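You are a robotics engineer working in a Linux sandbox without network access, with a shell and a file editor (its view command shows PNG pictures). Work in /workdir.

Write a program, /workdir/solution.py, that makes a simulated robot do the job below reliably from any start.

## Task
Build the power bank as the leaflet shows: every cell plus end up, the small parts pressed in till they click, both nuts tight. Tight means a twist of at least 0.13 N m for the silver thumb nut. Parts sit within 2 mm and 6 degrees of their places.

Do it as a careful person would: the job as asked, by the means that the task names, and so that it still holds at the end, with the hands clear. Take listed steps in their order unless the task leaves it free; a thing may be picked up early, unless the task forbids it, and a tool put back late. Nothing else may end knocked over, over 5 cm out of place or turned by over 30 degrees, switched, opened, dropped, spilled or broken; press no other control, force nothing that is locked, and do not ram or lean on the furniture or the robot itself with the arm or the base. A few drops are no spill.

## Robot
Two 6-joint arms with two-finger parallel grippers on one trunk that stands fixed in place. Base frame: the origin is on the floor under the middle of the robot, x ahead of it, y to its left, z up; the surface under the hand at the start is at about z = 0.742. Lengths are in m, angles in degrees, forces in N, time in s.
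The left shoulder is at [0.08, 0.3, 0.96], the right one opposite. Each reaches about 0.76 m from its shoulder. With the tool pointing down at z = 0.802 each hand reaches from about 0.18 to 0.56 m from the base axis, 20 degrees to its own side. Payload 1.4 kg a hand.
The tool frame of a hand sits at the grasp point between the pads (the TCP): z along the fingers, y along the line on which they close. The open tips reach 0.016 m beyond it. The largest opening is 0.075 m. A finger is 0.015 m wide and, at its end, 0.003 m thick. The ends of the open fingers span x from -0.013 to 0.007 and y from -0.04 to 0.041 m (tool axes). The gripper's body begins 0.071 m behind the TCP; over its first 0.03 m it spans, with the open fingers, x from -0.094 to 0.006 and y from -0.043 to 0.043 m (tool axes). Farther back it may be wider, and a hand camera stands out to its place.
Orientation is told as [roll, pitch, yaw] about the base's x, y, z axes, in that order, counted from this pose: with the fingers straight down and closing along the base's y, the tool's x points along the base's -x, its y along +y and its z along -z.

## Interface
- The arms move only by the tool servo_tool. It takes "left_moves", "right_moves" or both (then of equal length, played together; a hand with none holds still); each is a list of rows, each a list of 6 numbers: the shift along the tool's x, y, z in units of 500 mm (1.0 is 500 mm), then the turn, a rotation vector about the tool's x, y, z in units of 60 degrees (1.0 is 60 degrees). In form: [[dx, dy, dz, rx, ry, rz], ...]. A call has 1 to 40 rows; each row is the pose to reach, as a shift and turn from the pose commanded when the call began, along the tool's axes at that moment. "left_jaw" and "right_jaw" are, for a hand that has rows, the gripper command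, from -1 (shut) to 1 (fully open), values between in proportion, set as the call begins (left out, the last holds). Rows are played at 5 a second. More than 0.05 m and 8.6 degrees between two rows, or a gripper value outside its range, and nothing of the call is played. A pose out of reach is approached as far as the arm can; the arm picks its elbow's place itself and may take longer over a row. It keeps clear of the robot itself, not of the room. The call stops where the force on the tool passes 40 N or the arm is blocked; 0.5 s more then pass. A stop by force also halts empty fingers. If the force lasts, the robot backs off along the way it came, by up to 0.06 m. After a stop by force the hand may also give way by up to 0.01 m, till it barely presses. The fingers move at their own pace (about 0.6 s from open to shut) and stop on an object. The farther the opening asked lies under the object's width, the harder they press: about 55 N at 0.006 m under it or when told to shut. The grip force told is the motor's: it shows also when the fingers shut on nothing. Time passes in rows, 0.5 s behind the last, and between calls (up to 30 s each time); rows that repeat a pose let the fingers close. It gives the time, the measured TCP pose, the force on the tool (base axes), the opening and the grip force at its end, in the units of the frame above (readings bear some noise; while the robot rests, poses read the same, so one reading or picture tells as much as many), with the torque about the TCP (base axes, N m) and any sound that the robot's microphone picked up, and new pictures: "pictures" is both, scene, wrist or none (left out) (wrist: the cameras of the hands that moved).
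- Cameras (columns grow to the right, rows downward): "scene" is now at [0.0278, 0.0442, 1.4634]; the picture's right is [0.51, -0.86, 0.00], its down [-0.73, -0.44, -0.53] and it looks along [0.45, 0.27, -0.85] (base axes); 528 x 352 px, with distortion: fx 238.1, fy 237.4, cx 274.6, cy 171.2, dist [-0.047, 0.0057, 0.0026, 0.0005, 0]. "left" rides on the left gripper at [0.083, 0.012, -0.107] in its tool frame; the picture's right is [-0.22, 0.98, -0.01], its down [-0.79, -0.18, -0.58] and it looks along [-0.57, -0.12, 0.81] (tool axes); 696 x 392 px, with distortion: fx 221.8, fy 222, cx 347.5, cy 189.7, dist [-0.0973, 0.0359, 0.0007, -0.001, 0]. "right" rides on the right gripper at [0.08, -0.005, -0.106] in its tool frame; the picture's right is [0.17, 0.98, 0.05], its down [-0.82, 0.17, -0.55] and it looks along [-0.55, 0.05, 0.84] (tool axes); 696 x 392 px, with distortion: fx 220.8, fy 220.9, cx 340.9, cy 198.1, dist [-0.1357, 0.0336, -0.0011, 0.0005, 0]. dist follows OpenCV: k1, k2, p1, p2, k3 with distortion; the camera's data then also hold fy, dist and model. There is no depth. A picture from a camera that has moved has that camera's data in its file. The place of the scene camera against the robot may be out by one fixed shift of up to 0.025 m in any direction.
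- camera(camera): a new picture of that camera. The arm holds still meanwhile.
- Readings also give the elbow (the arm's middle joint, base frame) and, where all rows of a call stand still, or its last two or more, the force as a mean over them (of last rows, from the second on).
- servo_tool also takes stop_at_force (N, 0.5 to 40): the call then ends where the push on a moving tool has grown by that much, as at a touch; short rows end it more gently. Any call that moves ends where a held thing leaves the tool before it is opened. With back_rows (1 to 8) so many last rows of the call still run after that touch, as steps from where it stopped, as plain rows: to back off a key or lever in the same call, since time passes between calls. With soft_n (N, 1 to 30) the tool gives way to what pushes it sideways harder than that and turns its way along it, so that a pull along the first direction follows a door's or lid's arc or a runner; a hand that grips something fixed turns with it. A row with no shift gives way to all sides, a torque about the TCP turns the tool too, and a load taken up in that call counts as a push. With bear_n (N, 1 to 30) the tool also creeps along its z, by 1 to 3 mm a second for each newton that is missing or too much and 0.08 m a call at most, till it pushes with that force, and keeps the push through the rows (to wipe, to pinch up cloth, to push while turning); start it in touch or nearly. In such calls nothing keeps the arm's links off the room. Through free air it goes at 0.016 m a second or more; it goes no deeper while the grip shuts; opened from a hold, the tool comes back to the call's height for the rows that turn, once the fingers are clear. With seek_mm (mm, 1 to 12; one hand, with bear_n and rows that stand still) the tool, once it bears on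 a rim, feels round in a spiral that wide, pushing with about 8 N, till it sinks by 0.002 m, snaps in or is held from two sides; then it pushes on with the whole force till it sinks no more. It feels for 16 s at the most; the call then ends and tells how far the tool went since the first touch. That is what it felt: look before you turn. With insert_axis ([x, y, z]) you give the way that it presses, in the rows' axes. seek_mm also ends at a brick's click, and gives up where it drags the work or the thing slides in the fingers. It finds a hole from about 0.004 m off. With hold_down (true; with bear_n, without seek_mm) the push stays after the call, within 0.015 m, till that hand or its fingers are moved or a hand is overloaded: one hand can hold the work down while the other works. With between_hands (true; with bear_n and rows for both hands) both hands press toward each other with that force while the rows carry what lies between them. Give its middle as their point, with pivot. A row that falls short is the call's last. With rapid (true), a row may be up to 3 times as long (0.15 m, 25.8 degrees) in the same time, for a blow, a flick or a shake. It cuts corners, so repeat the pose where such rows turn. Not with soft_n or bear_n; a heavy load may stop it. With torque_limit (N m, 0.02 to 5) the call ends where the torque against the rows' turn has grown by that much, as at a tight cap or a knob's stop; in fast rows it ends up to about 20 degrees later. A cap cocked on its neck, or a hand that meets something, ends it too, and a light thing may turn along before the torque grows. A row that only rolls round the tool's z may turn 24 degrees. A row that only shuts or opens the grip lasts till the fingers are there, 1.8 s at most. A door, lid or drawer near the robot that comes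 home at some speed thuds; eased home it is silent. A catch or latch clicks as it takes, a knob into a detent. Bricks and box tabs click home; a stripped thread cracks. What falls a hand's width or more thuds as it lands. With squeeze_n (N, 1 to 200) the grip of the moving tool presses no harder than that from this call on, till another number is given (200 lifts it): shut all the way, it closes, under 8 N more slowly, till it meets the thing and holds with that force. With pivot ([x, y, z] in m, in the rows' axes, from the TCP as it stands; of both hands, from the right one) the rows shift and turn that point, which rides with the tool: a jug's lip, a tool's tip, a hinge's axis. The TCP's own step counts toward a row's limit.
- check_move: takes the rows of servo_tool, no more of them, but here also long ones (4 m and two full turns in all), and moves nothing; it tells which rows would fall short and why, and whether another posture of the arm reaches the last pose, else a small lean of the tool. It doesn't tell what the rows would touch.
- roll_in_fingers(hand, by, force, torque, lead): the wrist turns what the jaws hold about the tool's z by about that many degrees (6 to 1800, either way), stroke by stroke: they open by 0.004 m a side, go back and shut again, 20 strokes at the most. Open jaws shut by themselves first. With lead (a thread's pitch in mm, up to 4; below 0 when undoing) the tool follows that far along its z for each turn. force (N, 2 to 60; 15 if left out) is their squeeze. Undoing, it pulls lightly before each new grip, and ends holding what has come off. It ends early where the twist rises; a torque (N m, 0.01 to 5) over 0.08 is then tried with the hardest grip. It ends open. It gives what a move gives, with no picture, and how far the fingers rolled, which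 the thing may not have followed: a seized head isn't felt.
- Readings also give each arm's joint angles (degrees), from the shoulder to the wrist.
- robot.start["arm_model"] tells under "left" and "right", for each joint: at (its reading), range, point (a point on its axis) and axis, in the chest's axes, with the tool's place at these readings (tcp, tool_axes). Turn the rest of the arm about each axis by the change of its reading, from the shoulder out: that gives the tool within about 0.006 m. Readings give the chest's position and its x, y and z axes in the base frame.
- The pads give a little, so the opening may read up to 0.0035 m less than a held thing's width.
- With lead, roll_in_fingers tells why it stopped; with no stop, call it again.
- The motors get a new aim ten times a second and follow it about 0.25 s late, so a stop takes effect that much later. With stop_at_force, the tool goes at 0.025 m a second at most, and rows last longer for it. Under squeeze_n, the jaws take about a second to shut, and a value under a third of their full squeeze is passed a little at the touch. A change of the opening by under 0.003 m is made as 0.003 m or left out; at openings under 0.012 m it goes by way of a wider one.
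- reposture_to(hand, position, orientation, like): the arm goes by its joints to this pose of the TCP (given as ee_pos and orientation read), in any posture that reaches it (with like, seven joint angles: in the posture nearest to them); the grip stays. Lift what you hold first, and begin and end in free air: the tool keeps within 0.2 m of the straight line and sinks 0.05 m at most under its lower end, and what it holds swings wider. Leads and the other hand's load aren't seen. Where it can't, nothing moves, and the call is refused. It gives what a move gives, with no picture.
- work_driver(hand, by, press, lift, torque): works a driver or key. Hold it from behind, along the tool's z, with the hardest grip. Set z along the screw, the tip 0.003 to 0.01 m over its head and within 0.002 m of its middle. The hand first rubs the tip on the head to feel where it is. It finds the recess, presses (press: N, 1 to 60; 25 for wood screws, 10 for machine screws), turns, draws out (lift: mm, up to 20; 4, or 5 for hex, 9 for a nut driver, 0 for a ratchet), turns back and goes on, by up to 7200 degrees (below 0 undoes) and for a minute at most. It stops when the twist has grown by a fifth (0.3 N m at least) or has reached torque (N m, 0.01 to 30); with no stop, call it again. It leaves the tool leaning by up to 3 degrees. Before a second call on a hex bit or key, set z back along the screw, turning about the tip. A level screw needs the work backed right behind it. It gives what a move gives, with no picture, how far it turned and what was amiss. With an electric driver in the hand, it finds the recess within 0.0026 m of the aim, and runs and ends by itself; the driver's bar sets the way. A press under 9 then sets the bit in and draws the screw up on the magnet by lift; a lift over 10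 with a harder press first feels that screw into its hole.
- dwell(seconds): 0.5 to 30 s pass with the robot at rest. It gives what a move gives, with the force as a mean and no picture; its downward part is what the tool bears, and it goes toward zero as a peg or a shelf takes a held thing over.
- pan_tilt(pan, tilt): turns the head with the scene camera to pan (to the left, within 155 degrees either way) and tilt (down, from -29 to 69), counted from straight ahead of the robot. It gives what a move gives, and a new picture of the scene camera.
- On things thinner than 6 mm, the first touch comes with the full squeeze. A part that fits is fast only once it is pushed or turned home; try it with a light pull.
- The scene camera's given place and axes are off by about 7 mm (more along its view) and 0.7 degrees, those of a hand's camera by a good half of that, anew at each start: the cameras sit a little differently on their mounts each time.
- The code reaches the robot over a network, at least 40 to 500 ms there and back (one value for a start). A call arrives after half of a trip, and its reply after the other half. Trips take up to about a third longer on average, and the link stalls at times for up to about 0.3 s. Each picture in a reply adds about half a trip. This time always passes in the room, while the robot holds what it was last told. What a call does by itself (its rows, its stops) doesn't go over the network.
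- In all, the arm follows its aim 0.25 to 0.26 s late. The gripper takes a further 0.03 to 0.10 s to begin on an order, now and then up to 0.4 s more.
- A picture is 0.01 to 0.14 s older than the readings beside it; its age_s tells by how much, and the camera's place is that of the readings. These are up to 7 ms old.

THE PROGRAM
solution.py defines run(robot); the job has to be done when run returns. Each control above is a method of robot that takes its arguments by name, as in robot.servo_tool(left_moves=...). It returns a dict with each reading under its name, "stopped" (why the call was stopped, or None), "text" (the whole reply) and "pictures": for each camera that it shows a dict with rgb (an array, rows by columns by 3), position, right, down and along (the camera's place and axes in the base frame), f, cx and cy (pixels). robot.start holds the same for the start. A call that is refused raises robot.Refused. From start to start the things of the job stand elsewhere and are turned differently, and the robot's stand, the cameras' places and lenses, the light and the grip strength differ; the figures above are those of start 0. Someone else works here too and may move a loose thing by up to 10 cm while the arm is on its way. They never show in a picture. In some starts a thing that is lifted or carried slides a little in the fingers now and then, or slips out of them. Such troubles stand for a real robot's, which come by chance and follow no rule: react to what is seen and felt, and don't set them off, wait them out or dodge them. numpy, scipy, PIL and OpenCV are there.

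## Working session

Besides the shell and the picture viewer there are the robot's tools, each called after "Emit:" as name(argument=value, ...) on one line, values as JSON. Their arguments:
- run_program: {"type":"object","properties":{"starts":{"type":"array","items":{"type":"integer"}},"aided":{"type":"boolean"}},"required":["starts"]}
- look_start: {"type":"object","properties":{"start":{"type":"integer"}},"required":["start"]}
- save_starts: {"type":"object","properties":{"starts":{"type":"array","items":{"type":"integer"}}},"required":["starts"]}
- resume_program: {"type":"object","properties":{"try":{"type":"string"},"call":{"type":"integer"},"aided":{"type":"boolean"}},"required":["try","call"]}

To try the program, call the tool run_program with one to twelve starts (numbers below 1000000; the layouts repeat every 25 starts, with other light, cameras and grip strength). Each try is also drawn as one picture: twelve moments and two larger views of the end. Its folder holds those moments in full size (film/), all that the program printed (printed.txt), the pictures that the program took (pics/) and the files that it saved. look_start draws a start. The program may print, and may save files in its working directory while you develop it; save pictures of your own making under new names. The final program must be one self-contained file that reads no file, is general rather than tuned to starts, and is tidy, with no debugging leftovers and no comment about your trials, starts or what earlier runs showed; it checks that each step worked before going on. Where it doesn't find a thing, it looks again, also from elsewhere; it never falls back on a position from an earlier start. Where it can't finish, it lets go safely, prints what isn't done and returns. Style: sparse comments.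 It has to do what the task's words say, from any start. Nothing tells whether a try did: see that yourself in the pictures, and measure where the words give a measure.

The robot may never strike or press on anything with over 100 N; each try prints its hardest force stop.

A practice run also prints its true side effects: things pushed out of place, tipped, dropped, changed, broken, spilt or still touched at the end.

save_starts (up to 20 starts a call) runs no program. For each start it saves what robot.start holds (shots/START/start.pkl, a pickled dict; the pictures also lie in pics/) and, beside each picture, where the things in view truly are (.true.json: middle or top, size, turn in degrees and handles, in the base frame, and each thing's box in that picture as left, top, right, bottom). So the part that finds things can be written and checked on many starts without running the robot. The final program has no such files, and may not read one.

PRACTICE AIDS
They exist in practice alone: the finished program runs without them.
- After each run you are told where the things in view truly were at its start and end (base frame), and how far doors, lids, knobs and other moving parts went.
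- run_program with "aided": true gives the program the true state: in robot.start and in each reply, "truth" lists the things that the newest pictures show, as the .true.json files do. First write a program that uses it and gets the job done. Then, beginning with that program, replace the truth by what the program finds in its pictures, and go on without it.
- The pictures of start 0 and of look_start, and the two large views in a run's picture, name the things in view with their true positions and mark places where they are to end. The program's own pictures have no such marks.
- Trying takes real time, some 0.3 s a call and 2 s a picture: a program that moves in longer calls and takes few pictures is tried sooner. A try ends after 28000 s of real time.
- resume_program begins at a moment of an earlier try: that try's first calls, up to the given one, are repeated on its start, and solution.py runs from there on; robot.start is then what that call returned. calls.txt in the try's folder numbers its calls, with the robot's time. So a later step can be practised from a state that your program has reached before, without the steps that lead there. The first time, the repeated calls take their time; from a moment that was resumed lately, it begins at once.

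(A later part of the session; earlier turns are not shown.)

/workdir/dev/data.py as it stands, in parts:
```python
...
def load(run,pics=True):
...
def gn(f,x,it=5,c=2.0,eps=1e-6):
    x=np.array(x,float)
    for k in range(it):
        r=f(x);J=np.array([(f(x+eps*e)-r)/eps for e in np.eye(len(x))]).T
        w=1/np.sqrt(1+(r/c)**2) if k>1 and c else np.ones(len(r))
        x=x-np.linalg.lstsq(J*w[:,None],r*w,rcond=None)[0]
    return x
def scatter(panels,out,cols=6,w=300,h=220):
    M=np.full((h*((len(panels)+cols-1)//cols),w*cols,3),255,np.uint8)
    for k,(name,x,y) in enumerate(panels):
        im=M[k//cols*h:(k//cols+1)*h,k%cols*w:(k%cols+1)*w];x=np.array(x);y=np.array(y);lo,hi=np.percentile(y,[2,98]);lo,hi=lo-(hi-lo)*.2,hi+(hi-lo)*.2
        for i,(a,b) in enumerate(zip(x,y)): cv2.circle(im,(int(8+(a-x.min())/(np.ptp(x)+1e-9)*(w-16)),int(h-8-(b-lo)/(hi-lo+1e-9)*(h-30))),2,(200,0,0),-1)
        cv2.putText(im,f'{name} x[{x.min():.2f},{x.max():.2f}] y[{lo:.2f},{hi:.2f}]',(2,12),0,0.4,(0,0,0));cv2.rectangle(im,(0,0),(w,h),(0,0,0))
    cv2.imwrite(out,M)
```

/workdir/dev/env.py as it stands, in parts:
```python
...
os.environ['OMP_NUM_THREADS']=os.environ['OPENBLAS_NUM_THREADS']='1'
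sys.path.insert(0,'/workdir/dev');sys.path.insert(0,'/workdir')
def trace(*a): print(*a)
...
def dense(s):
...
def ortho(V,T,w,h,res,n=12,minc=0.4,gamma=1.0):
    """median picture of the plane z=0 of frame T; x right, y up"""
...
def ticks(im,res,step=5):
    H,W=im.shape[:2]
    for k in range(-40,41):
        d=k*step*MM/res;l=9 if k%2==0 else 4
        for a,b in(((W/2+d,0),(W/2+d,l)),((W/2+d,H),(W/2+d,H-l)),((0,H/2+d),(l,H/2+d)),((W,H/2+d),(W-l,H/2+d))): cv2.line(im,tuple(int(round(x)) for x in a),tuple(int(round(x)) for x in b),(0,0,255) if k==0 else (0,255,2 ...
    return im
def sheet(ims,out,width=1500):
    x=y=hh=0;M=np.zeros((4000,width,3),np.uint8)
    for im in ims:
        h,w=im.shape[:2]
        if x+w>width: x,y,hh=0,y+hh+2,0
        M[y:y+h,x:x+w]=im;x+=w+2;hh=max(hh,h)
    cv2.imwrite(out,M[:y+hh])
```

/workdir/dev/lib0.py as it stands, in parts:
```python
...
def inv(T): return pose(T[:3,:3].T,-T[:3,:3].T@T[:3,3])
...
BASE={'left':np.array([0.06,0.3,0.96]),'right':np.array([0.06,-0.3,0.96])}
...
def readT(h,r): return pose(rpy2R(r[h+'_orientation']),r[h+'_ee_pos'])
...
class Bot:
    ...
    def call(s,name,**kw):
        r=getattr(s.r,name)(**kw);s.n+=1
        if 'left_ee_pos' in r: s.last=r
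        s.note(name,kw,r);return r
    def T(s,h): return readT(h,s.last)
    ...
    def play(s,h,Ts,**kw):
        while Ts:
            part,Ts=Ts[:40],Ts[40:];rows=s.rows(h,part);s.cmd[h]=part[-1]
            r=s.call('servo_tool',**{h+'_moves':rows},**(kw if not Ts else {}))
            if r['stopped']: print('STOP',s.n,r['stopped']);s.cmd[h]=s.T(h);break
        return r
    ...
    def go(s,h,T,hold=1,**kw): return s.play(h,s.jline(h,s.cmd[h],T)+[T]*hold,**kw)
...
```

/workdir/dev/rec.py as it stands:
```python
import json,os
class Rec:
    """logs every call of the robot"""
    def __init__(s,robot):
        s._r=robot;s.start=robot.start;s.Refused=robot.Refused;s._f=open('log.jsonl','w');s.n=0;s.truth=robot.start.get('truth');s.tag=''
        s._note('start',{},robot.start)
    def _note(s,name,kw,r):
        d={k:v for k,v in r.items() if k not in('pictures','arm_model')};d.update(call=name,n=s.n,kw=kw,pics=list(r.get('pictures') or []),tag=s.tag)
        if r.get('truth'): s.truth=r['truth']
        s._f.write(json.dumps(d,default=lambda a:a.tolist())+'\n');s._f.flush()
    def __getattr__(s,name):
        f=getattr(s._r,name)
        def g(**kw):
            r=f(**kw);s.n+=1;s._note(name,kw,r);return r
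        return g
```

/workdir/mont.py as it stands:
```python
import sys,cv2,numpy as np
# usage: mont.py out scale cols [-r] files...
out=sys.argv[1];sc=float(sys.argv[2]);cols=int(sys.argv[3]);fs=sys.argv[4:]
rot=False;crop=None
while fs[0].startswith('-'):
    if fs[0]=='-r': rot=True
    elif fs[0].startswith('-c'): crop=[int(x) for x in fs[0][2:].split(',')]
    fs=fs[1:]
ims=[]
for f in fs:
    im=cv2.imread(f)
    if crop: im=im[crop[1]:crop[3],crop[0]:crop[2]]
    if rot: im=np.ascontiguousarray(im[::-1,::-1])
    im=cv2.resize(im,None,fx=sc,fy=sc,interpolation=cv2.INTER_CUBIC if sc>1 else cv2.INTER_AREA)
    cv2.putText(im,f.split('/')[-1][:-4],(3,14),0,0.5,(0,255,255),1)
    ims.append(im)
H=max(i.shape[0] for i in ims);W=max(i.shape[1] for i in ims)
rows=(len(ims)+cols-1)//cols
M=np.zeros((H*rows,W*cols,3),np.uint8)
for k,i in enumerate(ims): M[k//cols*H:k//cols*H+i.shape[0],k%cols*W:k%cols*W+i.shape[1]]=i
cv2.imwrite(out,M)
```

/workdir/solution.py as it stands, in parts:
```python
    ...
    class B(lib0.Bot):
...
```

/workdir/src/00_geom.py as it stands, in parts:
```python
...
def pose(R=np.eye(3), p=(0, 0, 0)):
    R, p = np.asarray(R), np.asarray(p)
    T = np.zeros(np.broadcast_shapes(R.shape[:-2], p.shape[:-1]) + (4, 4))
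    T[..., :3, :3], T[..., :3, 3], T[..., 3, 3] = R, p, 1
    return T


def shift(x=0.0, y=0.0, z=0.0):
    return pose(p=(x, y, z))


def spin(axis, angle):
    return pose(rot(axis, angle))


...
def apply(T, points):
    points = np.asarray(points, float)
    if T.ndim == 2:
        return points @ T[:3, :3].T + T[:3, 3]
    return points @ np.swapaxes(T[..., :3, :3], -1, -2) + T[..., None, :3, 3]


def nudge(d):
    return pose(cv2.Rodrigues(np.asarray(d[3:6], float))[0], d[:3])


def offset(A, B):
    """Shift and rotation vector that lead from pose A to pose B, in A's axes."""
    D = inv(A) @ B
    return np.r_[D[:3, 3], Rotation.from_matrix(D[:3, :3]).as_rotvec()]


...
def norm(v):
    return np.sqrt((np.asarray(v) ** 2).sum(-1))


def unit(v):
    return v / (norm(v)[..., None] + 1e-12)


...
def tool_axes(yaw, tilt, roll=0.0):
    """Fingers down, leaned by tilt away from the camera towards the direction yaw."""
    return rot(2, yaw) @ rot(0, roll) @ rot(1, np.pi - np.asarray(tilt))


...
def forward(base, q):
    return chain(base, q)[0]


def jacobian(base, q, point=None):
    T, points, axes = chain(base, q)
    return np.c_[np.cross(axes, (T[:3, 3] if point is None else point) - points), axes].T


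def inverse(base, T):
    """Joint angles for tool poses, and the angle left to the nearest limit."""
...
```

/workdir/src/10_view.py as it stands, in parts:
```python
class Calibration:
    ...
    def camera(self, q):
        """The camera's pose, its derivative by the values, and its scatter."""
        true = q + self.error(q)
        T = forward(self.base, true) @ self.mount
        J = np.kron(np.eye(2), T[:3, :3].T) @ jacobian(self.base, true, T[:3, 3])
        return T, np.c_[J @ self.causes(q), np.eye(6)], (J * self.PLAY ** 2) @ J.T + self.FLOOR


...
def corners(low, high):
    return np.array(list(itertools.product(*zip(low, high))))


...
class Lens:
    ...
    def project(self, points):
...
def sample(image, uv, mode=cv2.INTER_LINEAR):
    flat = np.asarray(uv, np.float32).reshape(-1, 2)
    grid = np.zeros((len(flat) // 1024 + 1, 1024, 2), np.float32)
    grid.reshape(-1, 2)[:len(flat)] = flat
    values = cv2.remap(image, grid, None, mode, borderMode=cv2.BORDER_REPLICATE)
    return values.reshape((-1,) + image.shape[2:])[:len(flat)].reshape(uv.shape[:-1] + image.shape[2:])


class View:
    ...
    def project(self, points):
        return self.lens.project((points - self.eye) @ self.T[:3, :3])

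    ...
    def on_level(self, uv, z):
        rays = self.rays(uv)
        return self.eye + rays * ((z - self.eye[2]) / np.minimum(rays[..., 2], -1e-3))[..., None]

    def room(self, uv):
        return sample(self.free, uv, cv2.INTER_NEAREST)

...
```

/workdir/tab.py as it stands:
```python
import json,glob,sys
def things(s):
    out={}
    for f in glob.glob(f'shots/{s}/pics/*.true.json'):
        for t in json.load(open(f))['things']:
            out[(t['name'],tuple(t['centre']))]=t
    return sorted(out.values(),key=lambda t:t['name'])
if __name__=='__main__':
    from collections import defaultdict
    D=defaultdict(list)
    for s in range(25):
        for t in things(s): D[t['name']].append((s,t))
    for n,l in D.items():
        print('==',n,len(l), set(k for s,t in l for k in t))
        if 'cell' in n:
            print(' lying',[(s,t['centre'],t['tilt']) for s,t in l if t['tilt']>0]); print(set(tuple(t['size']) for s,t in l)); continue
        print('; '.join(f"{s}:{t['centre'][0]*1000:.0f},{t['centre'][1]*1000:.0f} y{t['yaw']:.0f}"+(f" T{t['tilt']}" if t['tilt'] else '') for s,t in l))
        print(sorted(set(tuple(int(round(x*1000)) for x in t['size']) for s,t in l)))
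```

View /workdir/v/a.png

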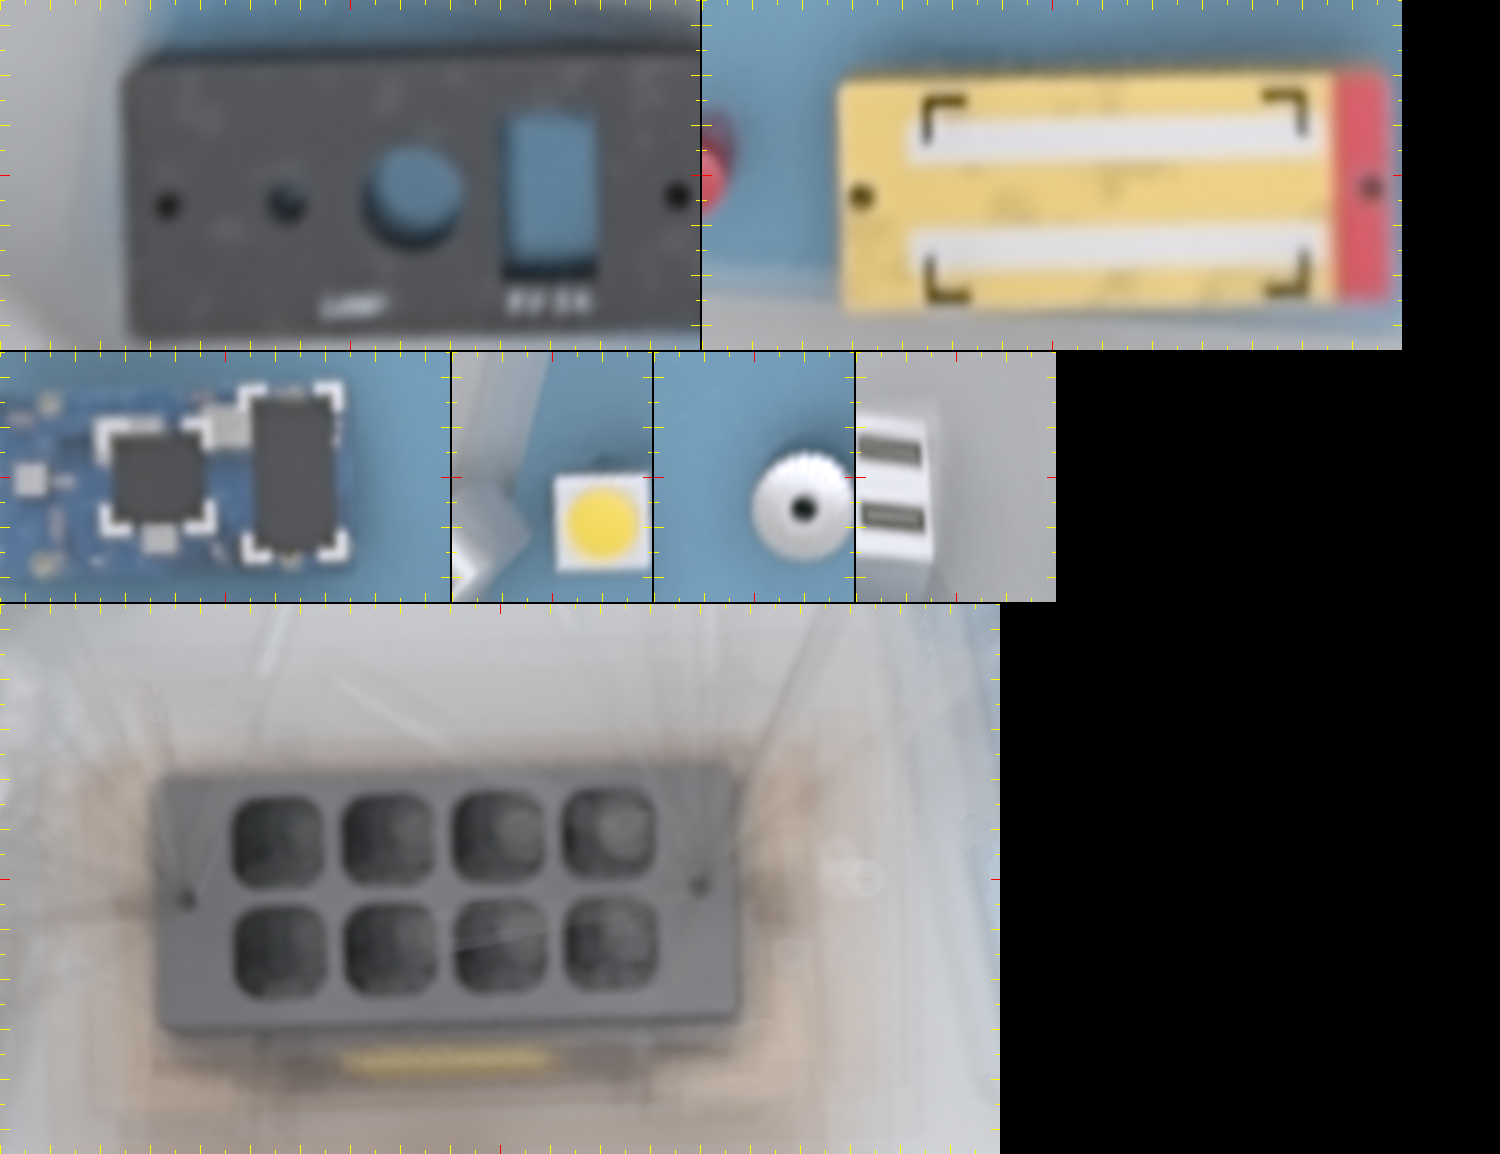

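```bash
cd /workdir && cat > dev/t3.py <<'EOF'
from env import *
for s in('007_start2','007_start24'):
    L,cal,V=dense(s)
    for h,c in cal.items():
        W=[v for v in V if v.calibration is c];Ls=[np.linalg.inv(np.linalg.cholesky(c.camera(v.q)[2])) for v in W];v0=c.values.copy()
        def f(x,raw=False):
            c.values=x[:24];B=shift(*c.base)@nudge(x[24:30])@shift(*-c.base)
            if raw: return np.array([offset(B@c.camera(v.q)[0]@inv(c.mount),v.tool) for v in W])
            return np.r_[np.concatenate([l@offset(B@c.camera(v.q)[0],v.T) for v,l in zip(W,Ls)]),(x[:24]-c.prior)/c.spread]
        x=np.r_[v0,np.zeros(6)];a=(f(x)**2).sum();e0=f(x,1).std(0);x=gn(f,x,3,0)
        print(s,h,len(W),round(a),round((f(x)**2).sum()),x[24:27]/MM,x[27:]/DEG,x[:6]/DEG,e0[:3]/MM,f(x,1).std(0)[:3]/MM)
EOF
python dev/t3.py
```

```text
007_start2 left 61 212 188 [ 0.18 -0.12 -0.87] [0.23 0.32 1.75] [ 0.    0.08 -0.14  0.79  0.84  0.82] [0.72 0.77 0.44] [0.7  0.77 0.41]
007_start2 right 61 482 476 [-0.05  0.16  0.95] [ 0.02 -0.08  1.12] [ 0.    0.21  0.4  -3.5  -1.66 -5.05] [0.71 0.76 1.01] [0.68 0.76 1.02]
007_start24 left 61 195 177 [-0.26  0.43  1.33] [-0.05  0.03 -1.62] [ 0.    0.19 -0.05 -1.51 -1.12 -1.79] [0.7  0.74 0.34] [0.68 0.74 0.36]
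007_start24 right 61 187 169 [ 0.11 -0.31 -1.07] [ 0.07 -0.19 -1.18] [ 0.    0.57 -0.21  1.86  0.39  0.36] [0.57 0.7  0.49] [0.56 0.68 0.49]
```

```bash
cd /workdir && cat > dev/t3.py <<'EOF'
from env import *
for s in('007_start2','007_start24'):
    L,cal,V=dense(s)
    for h,c in cal.items():
        W=[v for v in V if v.calibration is c];Ls=[np.linalg.inv(np.linalg.cholesky(c.camera(v.q)[2])) for v in W];v0=c.values.copy()
        def f(x,raw=False):
            c.values=x[:24];B=shift(*c.base)@nudge(np.r_[x[24:29],0])@shift(*-c.base)
            S=lambda T:pose(T[:3,:3],T[:3,3]+x[29]*(T[:3,3]-[0.06,0,0.96]))
            return np.r_[np.concatenate([l@offset(B@c.camera(v.q)[0],S(v.T)) for v,l in zip(W,Ls)]),(x[:24]-c.prior)/c.spread]
        x=np.r_[v0,np.zeros(6)];a=(f(x)**2).sum();x=gn(f,x,5,3)
        print(s,h,len(W),round(a),round((f(x)**2).sum()),x[24:27]/MM,x[27:29]/DEG,'scale%',round(x[29]*100,2),x[:6]/DEG)
    print([(t['name'],t['centre'],t['yaw']) for t in L[0]['truth'] if 'plate' in t['name']],L[0]['chest position'])
EOF
python dev/t3.py
```

```text
007_start2 left 61 212 188 [-0.12 -0.18 -0.89] [0.24 0.35] scale% -0.07 [ 1.75  0.07 -0.16  0.81  0.83  0.82]
007_start2 right 61 482 531 [-0.2   0.19 -1.09] [-0.06 -0.06] scale% 0.04 [ 1.06  0.14  0.04 -3.09 -1.72 -5.09]
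[('yellow contact plate', [0.569, -0.159, 0.746], 90.0), ('black top plate', [0.648, 0.093, 0.746], 121.0)] [-0.0, 0.0001, 0.9599]
007_start24 left 61 195 177 [-0.05  0.42  1.27] [-0.06  0.02] scale% 0.06 [-1.62  0.18 -0.04 -1.51 -1.12 -1.78]
007_start24 right 61 187 169 [ 0.4  -0.33 -0.97] [ 0.08 -0.2 ] scale% 0.06 [-1.18  0.58 -0.17  1.82  0.39  0.37]
[('yellow contact plate', [0.548, -0.162, 0.76], 82.0), ('black top plate', [0.564, 0.068, 0.76], 66.0)] [-0.0001, -0.0001, 0.96]
```

```bash
cd /workdir && cp solution.py dev/survey_old.py && cat > solution.py <<'EOF'
import sys; sys.path.insert(0,'/workdir/dev')
from env import *
from rec import Rec
def run(robot):
    robot=Rec(robot)
    class B(lib0.Bot):
        def __init__(s): s.r=robot;s.last=robot.start;s.cmd={h:lib0.readT(h,s.last) for h in lib0.BASE};s.n=0
        def note(s,*a): pass
    b=B();d=DEG*np.array([0.4,1.0,0.9,0.65,0.6,0.55]);rng=np.random.default_rng(0);out=[]
    b.go('left',pose(tool_axes(55*DEG,10*DEG),[0.2,0.5,1.0]));h='right';base=lib0.BASE[h]
    def rq():
        q=b.q(h);J=jacobian(base,q);T=forward(base,q);e=np.kron(np.eye(2),T[:3,:3])@offset(T,b.T(h));w=np.repeat([1/(0.1*MM),1/(0.1*DEG)],3)
        return q+np.linalg.lstsq(np.r_[J*w[:,None],np.eye(6)/(0.1*DEG)],np.r_[e*w,np.zeros(6)],rcond=None)[0]
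    for T in(pose(tool_axes(0,20*DEG),[0.48,0.0,0.9]),pose(tool_axes(0,0),[0.4,-0.3,0.86])):
        q0=inverse(base,T)[0];b.go(h,T);aim=q0
        for k in range(40):
            q=rq();sg=np.where(rng.random(6)<0.5+(q0-q)/(6*DEG),1,-1);dq=sg*DEG*rng.uniform(0,1,6)**2*1.5;n=[1,3,6][k%3]
            a0=q+sg*d*0.7;aim=q+dq+sg*d
            b.play(h,[forward(base,a0+(aim-a0)*t) for t in np.arange(n+1)/n]);q1=rq()
            if k%4==0: b.call('dwell',seconds=2.0)
            out.append((q,aim,q1,rq(),sg,dq,np.full(6,n)))
    np.save('fine.npy',np.array(out));print(b.last['text'][:600])
EOF
```

```text
(no output)
```

Emit:
run_program(starts=[2,3], aided=true)

```text
start 2: the program ran to its end; ended at 184 s after 103 calls; force stops 0; side effects: none; picture: runs/011_start2/film.png
truly, at the start (base frame, m): pink round cell middle [0.579, 0.262, 0.77], turned -67.0 degrees; pink round cell middle [0.526, 0.172, 0.77], turned 69.0 degrees; pink round cell middle [0.396, 0.24, 0.765], turned -170.0 degrees; pink round cell middle [0.605, 0.307, 0.77], turned -25.0 degrees; green round cell middle [0.481, 0.198, 0.77], turned -76.0 degrees; green round cell middle [0.507, 0.243, 0.77], turned -180.0 degrees; green round cell middle [0.493, 0.307, 0.765], turned 133.0 degrees; green round cell middle [0.553, 0.217, 0.77], turned 55.0 degrees; teal case sleeve middle [0.671, 0.271, 0.768], turned 60.0 degrees; yellow contact plate middle [0.569, -0.159, 0.746], turned 90.0 degrees; black top plate middle [0.648, 0.093, 0.746], turned 121.0 degrees; blue charge board middle [0.494, -0.126, 0.746], turned -107.0 degrees; white port block middle [0.506, -0.289, 0.742], turned -125.0 degrees; square lamp chip middle [0.486, -0.254, 0.746], turned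 101.0 degrees; silver thumb nut middle [0.555, 0.13, 0.738], turned -19.0 degrees; silver thumb nut middle [0.466, -0.203, 0.742], turned 91.0 degrees
truly, at the end (base frame, m): pink round cell middle [0.579, 0.262, 0.77], turned -67.0 degrees; pink round cell middle [0.526, 0.172, 0.77], turned 69.0 degrees; pink round cell middle [0.396, 0.24, 0.765], turned -170.0 degrees; pink round cell middle [0.605, 0.307, 0.77], turned -25.0 degrees; green round cell middle [0.481, 0.198, 0.77], turned -76.0 degrees; green round cell middle [0.507, 0.243, 0.77], turned -180.0 degrees; green round cell middle [0.493, 0.307, 0.765], turned 133.0 degrees; green round cell middle [0.553, 0.217, 0.77], turned 55.0 degrees; teal case sleeve middle [0.671, 0.271, 0.768], turned 60.0 degrees; yellow contact plate middle [0.569, -0.159, 0.746], turned 90.0 degrees; black top plate middle [0.648, 0.093, 0.746], turned 121.0 degrees; blue charge board middle [0.494, -0.126, 0.746], turned -107.0 degrees; white port block middle [0.506, -0.289, 0.742], turned -125.0 degrees; square lamp chip middle [0.486, -0.254, 0.746], turned 101.0 degrees; silver thumb nut middle [0.555, 0.13, 0.738], turned -19.0 degrees; silver thumb nut middle [0.466, -0.203, 0.742], turned 91.0 degrees
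time: 183.8
left_ee_pos: [0.2007, 0.5012, 1.0002]
left_orientation: [0.3, -9.6, 55.0]
left_force: [2.5, 1.0, 0.1]
left_ft_torque: [-0.02, 0.07, 0.03]
left_finger_gap: 0.0749
left_gripper_force: 0.1
left_joint angles: [-54.8, -4.9, 0.0, 103.7, 71.6, 90.4, 0.2]
left_elbow: [0.0589, 0.298, 1.2231]
right_ee_pos: [0.3982, -0.3149, 0.8557]
right_orientation: [-0.4, 0.9, -1.9]
right_force: [-4.0, -0.7, -0.2]
right_ft_torque: [0.07, -0.01, 0.01]
right_finger_gap: 0.0749
right_gripper_force: 0.0
right_joint angles: [-2.3, 29.9, 0.0, 95.6, 55.4, 90.4, -0.4]
right_elbow: [0.2122, -0.3059, 1.189]
right jo

start 3: the program ran to its end; ended at 176 s after 103 calls; force stops 0; side effects: none; picture: runs/011_start3/film.png
truly, at the start (base frame, m): pink round cell middle [0.544, 0.504, 0.782], turned -107.0 degrees; pink round cell middle [0.536, 0.28, 0.787], turned 163.0 degrees; pink round cell middle [0.331, 0.328, 0.782], turned 155.0 degrees; pink round cell middle [0.419, 0.228, 0.757], turned -86.0 degrees; green round cell middle [0.532, 0.385, 0.787], turned 33.0 degrees; green round cell middle [0.534, 0.333, 0.787], turned 89.0 degrees; green round cell middle [0.415, 0.485, 0.782], turned 17.0 degrees; green round cell middle [0.287, 0.263, 0.782], turned -122.0 degrees; teal case sleeve middle [0.64, 0.39, 0.784], turned -97.0 degrees; yellow contact plate middle [0.614, -0.047, 0.761], turned 91.0 degrees; black top plate middle [0.622, 0.209, 0.762], turned -90.0 degrees; blue charge board middle [0.544, -0.015, 0.761], turned 86.0 degrees; white port block middle [0.353, 0.076, 0.755], turned -72.0 degrees; square lamp chip middle [0.553, -0.157, 0.761], turned -106.0 degrees; silver thumb nut middle [0.667, -0.003, 0.754], turned -139.0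 degrees; silver thumb nut middle [0.396, 0.139, 0.754], turned 143.0 degrees
truly, at the end (base frame, m): pink round cell middle [0.544, 0.504, 0.782], turned -107.0 degrees; pink round cell middle [0.536, 0.28, 0.787], turned 163.0 degrees; pink round cell middle [0.331, 0.328, 0.782], turned 155.0 degrees; pink round cell middle [0.419, 0.228, 0.757], turned -86.0 degrees; green round cell middle [0.532, 0.385, 0.787], turned 33.0 degrees; green round cell middle [0.534, 0.333, 0.787], turned 89.0 degrees; green round cell middle [0.415, 0.485, 0.782], turned 17.0 degrees; green round cell middle [0.287, 0.263, 0.782], turned -122.0 degrees; teal case sleeve middle [0.64, 0.39, 0.784], turned -97.0 degrees; yellow contact plate middle [0.614, -0.047, 0.761], turned 91.0 degrees; black top plate middle [0.622, 0.209, 0.762], turned -90.0 degrees; blue charge board middle [0.544, -0.015, 0.761], turned 86.0 degrees; white port block middle [0.353, 0.076, 0.755], turned -72.0 degrees; square lamp chip middle [0.553, -0.157, 0.761], turned -106.0 degrees; silver thumb nut middle [0.667, -0.003, 0.754], turned -139.0 degrees; silver thumb nut middle [0.396, 0.139, 0.754], turned 143.0 degrees
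time: 175.5
left_ee_pos: [0.2011, 0.5, 1.0034]
left_orientation: [0.6, -9.3, 55.1]
left_force: [1.5, 1.5, 1.0]
left_ft_torque: [-0.01, 0.04, 0.0]
left_finger_gap: 0.075
left_gripper_force: 0.0
left_joint angles: [-54.4, -4.7, 0.0, 102.9, 72.6, 90.7, 0.6]
left_elbow: [0.0589, 0.2989, 1.2231]
right_ee_pos: [0.4109, -0.3042, 0.8645]
right_orientation: [1.9, -1.7, -0.8]
right_force: [-0.9, -0.8, 0.3]
right_ft_torque: [-0.04, 0.02, 0.01]
right_finger_gap: 0.075
right_gripper_force: 0.0
right_joint angles: [-1.5, 29.5, 0.0, 93.7, 55.1, 88.1, -0.7]
right_elbow: [0.2101, -0.3039, 1.19]
right joints al
```

```bash
cd /workdir && cat > dev/t3.py <<'EOF'
from env import *
P=[]
for s in(2,3):
    A=np.load(f'runs/011_start{s}/fine.npy')/DEG
    for a in(A[:40],A[40:]):
        q,aim,q1,q2,sg,dq,n=a.transpose(1,0,2);lag=aim-q1
        for d in(1,-1): print(s,d,np.array([lag[np.sign(sg[:,j])==d,j].mean() for j in range(6)]),np.array([lag[np.sign(sg[:,j])==d,j].std() for j in range(6)]))
        print(' creep',abs(q2-q1)[::4].mean(0))
        for j in range(6): P.append((f'J{j+1}',(aim-q)[:,j],(q1-q)[:,j]))
scatter(P[:18],'v/a.png',6,250,180)
EOF
python dev/t3.py
```

```text
2 1 [0.33 0.74 0.4  0.37 0.45 0.43] [0.1  0.37 0.63 0.39 0.12 0.11]
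2 -1 [-0.24 -1.11 -0.32 -0.33 -0.38 -0.34] [0.09 0.3  0.48 0.3  0.09 0.11]
 creep [0.01 0.02 0.01 0.01 0.02 0.  ]
2 1 [0.31 0.59 0.39 0.28 0.41 0.42] [0.09 0.17 0.19 0.18 0.16 0.12]
2 -1 [-0.23 -1.04 -0.37 -0.33 -0.44 -0.32] [0.11 0.19 0.18 0.18 0.14 0.11]
 creep [0.02 0.03 0.01 0.02 0.04 0.03]
3 1 [0.23 0.72 0.   0.29 0.51 0.31] [0.07 0.34 0.56 0.44 0.11 0.13]
3 -1 [-0.19 -1.   -0.24 -0.1  -0.41 -0.29] [0.06 0.27 0.63 0.33 0.15 0.16]
 creep [0.02 0.04 0.02 0.01 0.01 0.03]
3 1 [0.27 0.53 0.21 0.38 0.48 0.35] [0.12 0.22 0.19 0.19 0.12 0.16]
3 -1 [-0.16 -0.9  -0.52 -0.14 -0.43 -0.19] [0.11 0.21 0.26 0.22 0.13 0.18]
 creep [0.02 0.02 0.01 0.02 0.02 0.03]
```

View /workdir/v/a.png

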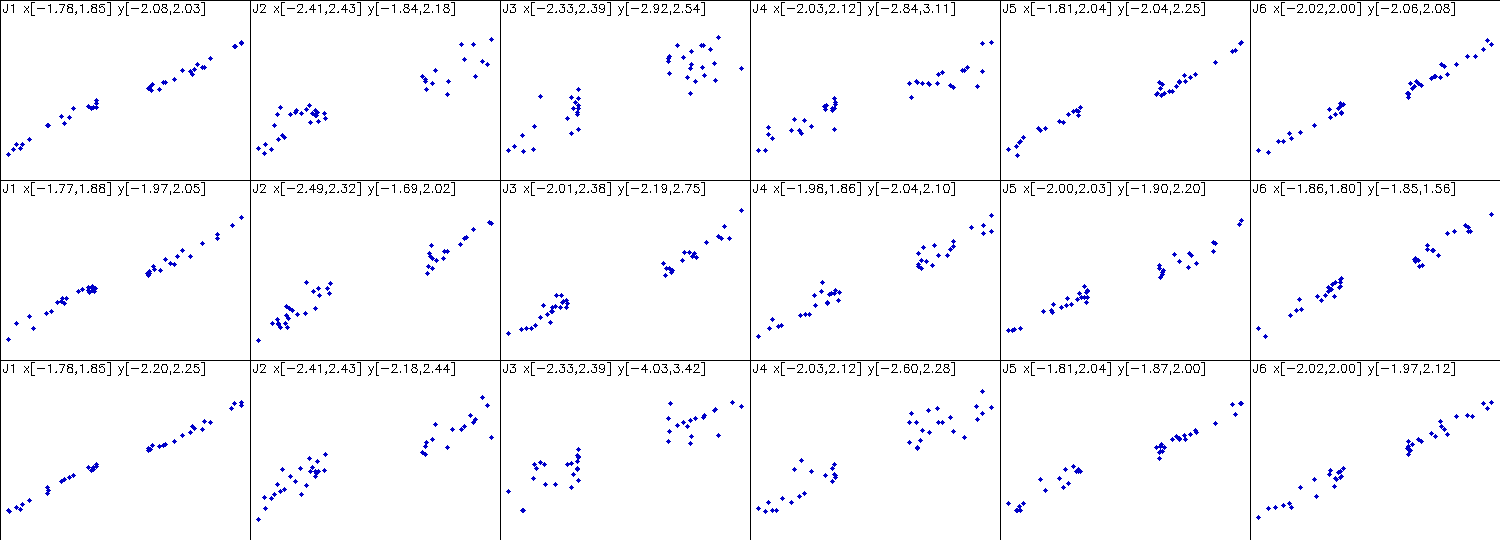

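```bash
cd /workdir && cat > dev/t3.py <<'EOF'
from env import *
P=[]
for s in(2,3):
    a=np.load(f'runs/011_start{s}/fine.npy')[40:]/DEG
    q,aim,q1,q2,sg,dq,n=a.transpose(1,0,2);lag=aim-q1;lag=(lag-np.array([(lag[sg[:,j]>0,j].mean()+lag[sg[:,j]<0,j].mean())/2 for j in range(6)]))*np.sign(sg)
    for j in range(6): P.append((f'J{j+1} dq',abs(dq)[:,j]**.5,lag[:,j]))
    for j in range(6): P.append((f'J{j+1} moved',((q1-q)*np.sign(sg))[:,j],lag[:,j]))
scatter(P,'v/a.png',6,250,150)
EOF
python dev/t3.py
```

```text
(no output)
```

View /workdir/v/a.png

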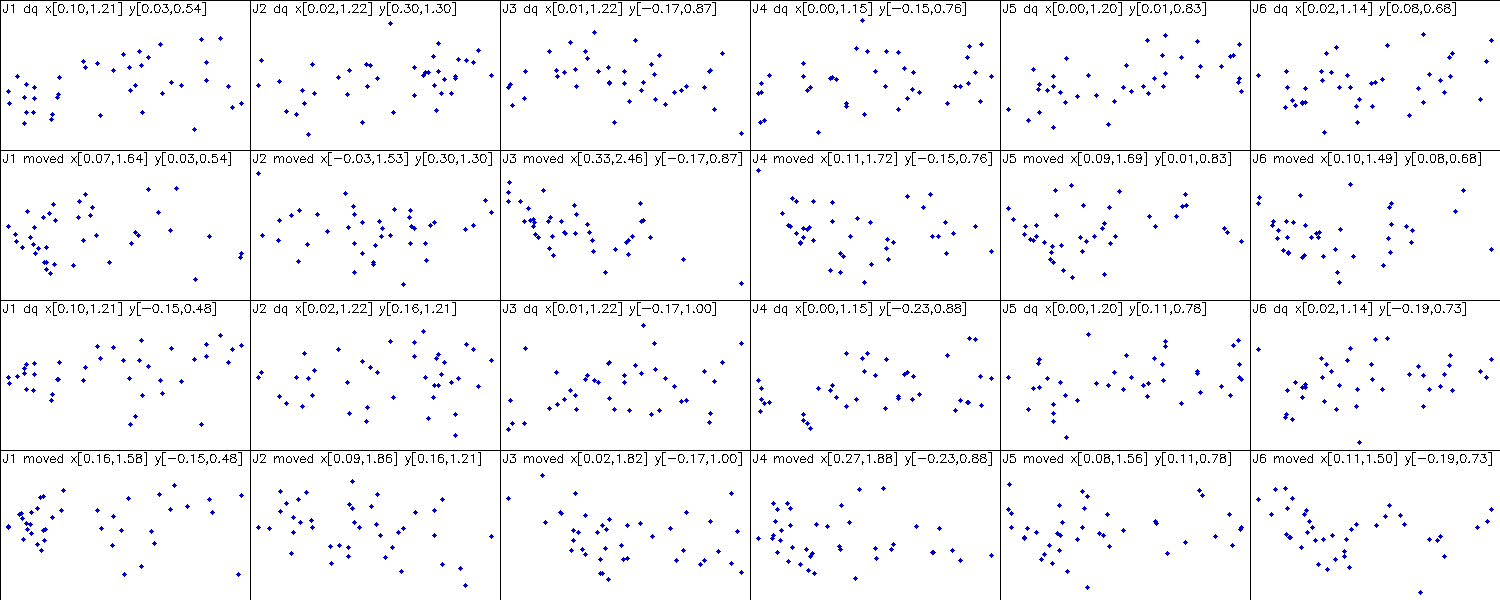

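```bash
cd /workdir && cat >> dev/env.py <<'EOF'
def lookat(v,c,w,h,res,gamma=0.7,im=None):
    """re-projects a view onto an upright virtual camera looking at c; returns picture and projector"""
    z=unit(np.array(c)-v.eye);x=unit(np.cross(z,UP));y=np.cross(z,x);d=norm(c-v.eye)
    gx,gy=np.meshgrid(np.arange(-w/2,w/2,res),np.arange(-h/2,h/2,res));uv=v.project(c+gx[...,None]*x+gy[...,None]*y)
    a=sample(v.rgb,uv,cv2.INTER_CUBIC).astype('f')*(150/np.median(v.rgb[v.free>0][::20],0));a[((uv<0)|(uv>v.lens.size)).any(-1)]=0
    def pr(P):
        Q=np.asarray(P)-v.eye;return (np.stack([Q@x,Q@y],-1)*d/(Q@z)[...,None]+[w/2,h/2])/res
    return (255*np.clip(a/255,0,1)**gamma).astype(np.uint8)[...,::-1].copy(),pr
EOF
cat > dev/t2.py <<'EOF'
from env import *
import warnings;warnings.simplefilter('ignore')
L,cal,V=dense('007_start2');r=0.4*MM
H=pose(rot(2,-105*DEG),[0.488,0.043,0.755])@shift(-.0112,-.003)@spin(2,1.3*DEG);c=H[:3,3]+[0,0,0.02]
ok=[v for v in V if (v.room(v.project(apply(H,corners((-.08,-.04,-.03),(.08,.04,0.0)))))>0).all()]
ok.sort(key=lambda v:norm(v.eye-c)-0.2*np.hypot(*unit(v.eye-c)[:2]));S=[]
for v in ok:
    if all(norm(unit(v.eye-c)-unit(o.eye-c))>0.45 for o in S): S.append(v)
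ims=[lookat(v,c,.195,.15,r,0.55)[0] for v in S[:3]]
for z in(-0.010,-0.016,-0.024): ims.append(ticks(ortho(V,H@shift(z=z),.195,.12,r,gamma=0.7,minc=0.6),r))
sheet(ims,'v/a.png')
EOF
python dev/t2.py
```

```text
(no output)
```

View /workdir/v/a.png

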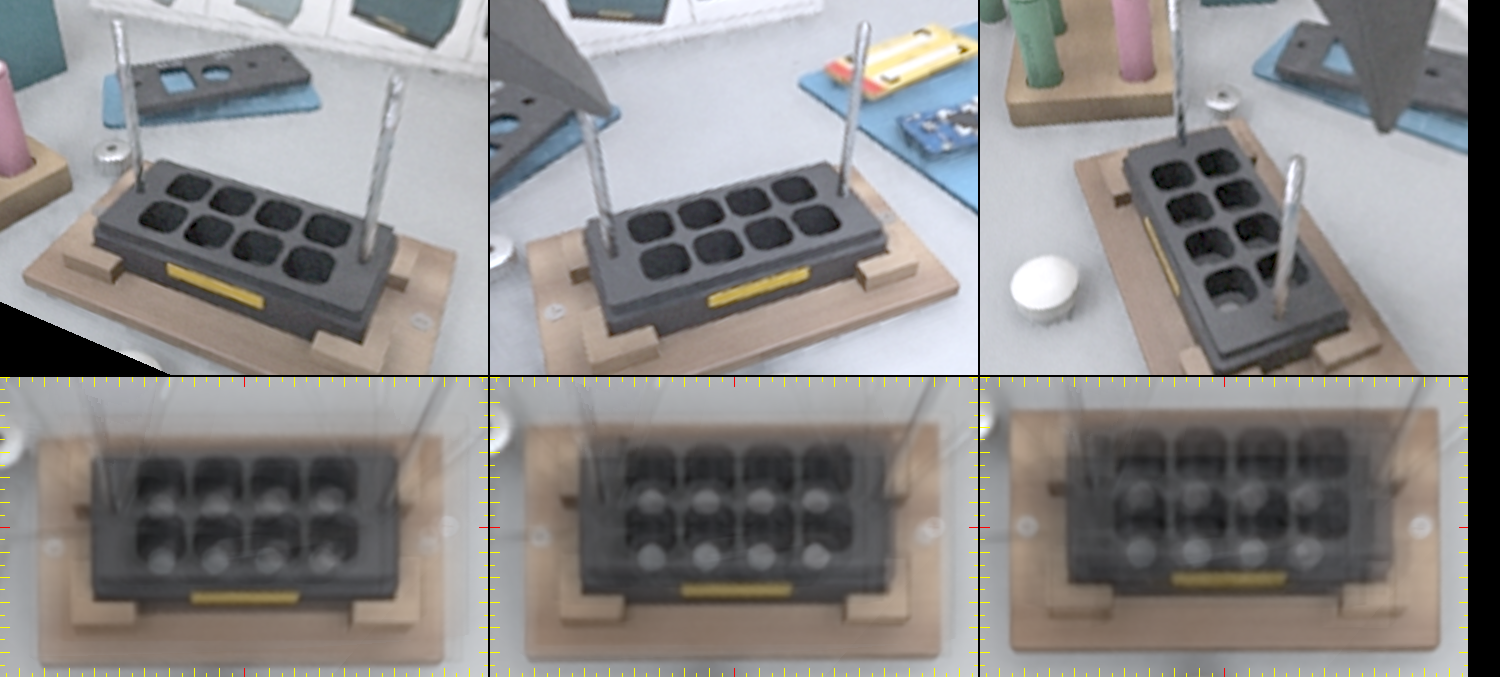

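```bash
cd /workdir && cat > dev/t2.py <<'EOF'
from env import *
import warnings;warnings.simplefilter('ignore')
from tab import things
L,cal,V=dense('007_start2');r=0.2*MM
def tr(p): 
    H0=pose(rot(2,-105*DEG),[0.488,0.043,0]);return apply(H0@shift(-.0112,-.003,-0.0085)@spin(2,1.3*DEG)@inv(H0),p)
th={t['name']:tr(t['centre']) for t in things(2)}
def blob(test):
    P=[]
    for v in V:
        c=v.rgb.astype('f')/np.median(v.rgb[v.free>0][::20],0);y,x=np.nonzero(test(c)&(v.free>0));p=v.on_level(np.c_[x,y],0.735);P.append(p)
    return np.concatenate(P)
P=blob(lambda c:(c[...,0]>3*c[...,1])&(c[...,0]>0.5));P=P[(norm(P[:,:2]-[0.58,-0.24])<0.04)];th['button']=np.median(P,0)
P=blob(lambda c:c.min(2)>1.35);P=P[(norm(P[:,:2]-[0.41,0.05])<0.04)];th['dome']=np.median(P,0)-[0,0,.003];print(th['button']/MM,th['dome']/MM)
ims=[]
for n,w in(('button',36),('dome',36),('silver thumb nut',36),('square lamp chip',36),('white port block',48),('blue charge board',86),('green round cell',30)):
    c=th[n]+[0,0,0.03*('cell' in n)];ok=[v for v in V if v.room(v.project(c))>15];ok.sort(key=lambda v:norm(v.eye-c)-0.3*np.hypot(*unit(v.eye-c)[:2]));S=[]
    for v in ok:
        if all(norm(unit(v.eye-c)-unit(o.eye-c))>0.4 for o in S): S.append(v)
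    ims+=[ticks(lookat(v,c,w*MM,.04,r,0.8)[0],r) for v in S[:2]]
sheet(ims,'v/a.png')
EOF
python dev/t2.py; P=runs/006_start2/pics; python mont.py v/b.png 1.0 2 -r $P/006_right.png $P/012_right.png $P/021_right.png $P/026_left.png
```

```text
[ 572.21 -231.8   735.  ] [412.3   79.88 732.  ]
```

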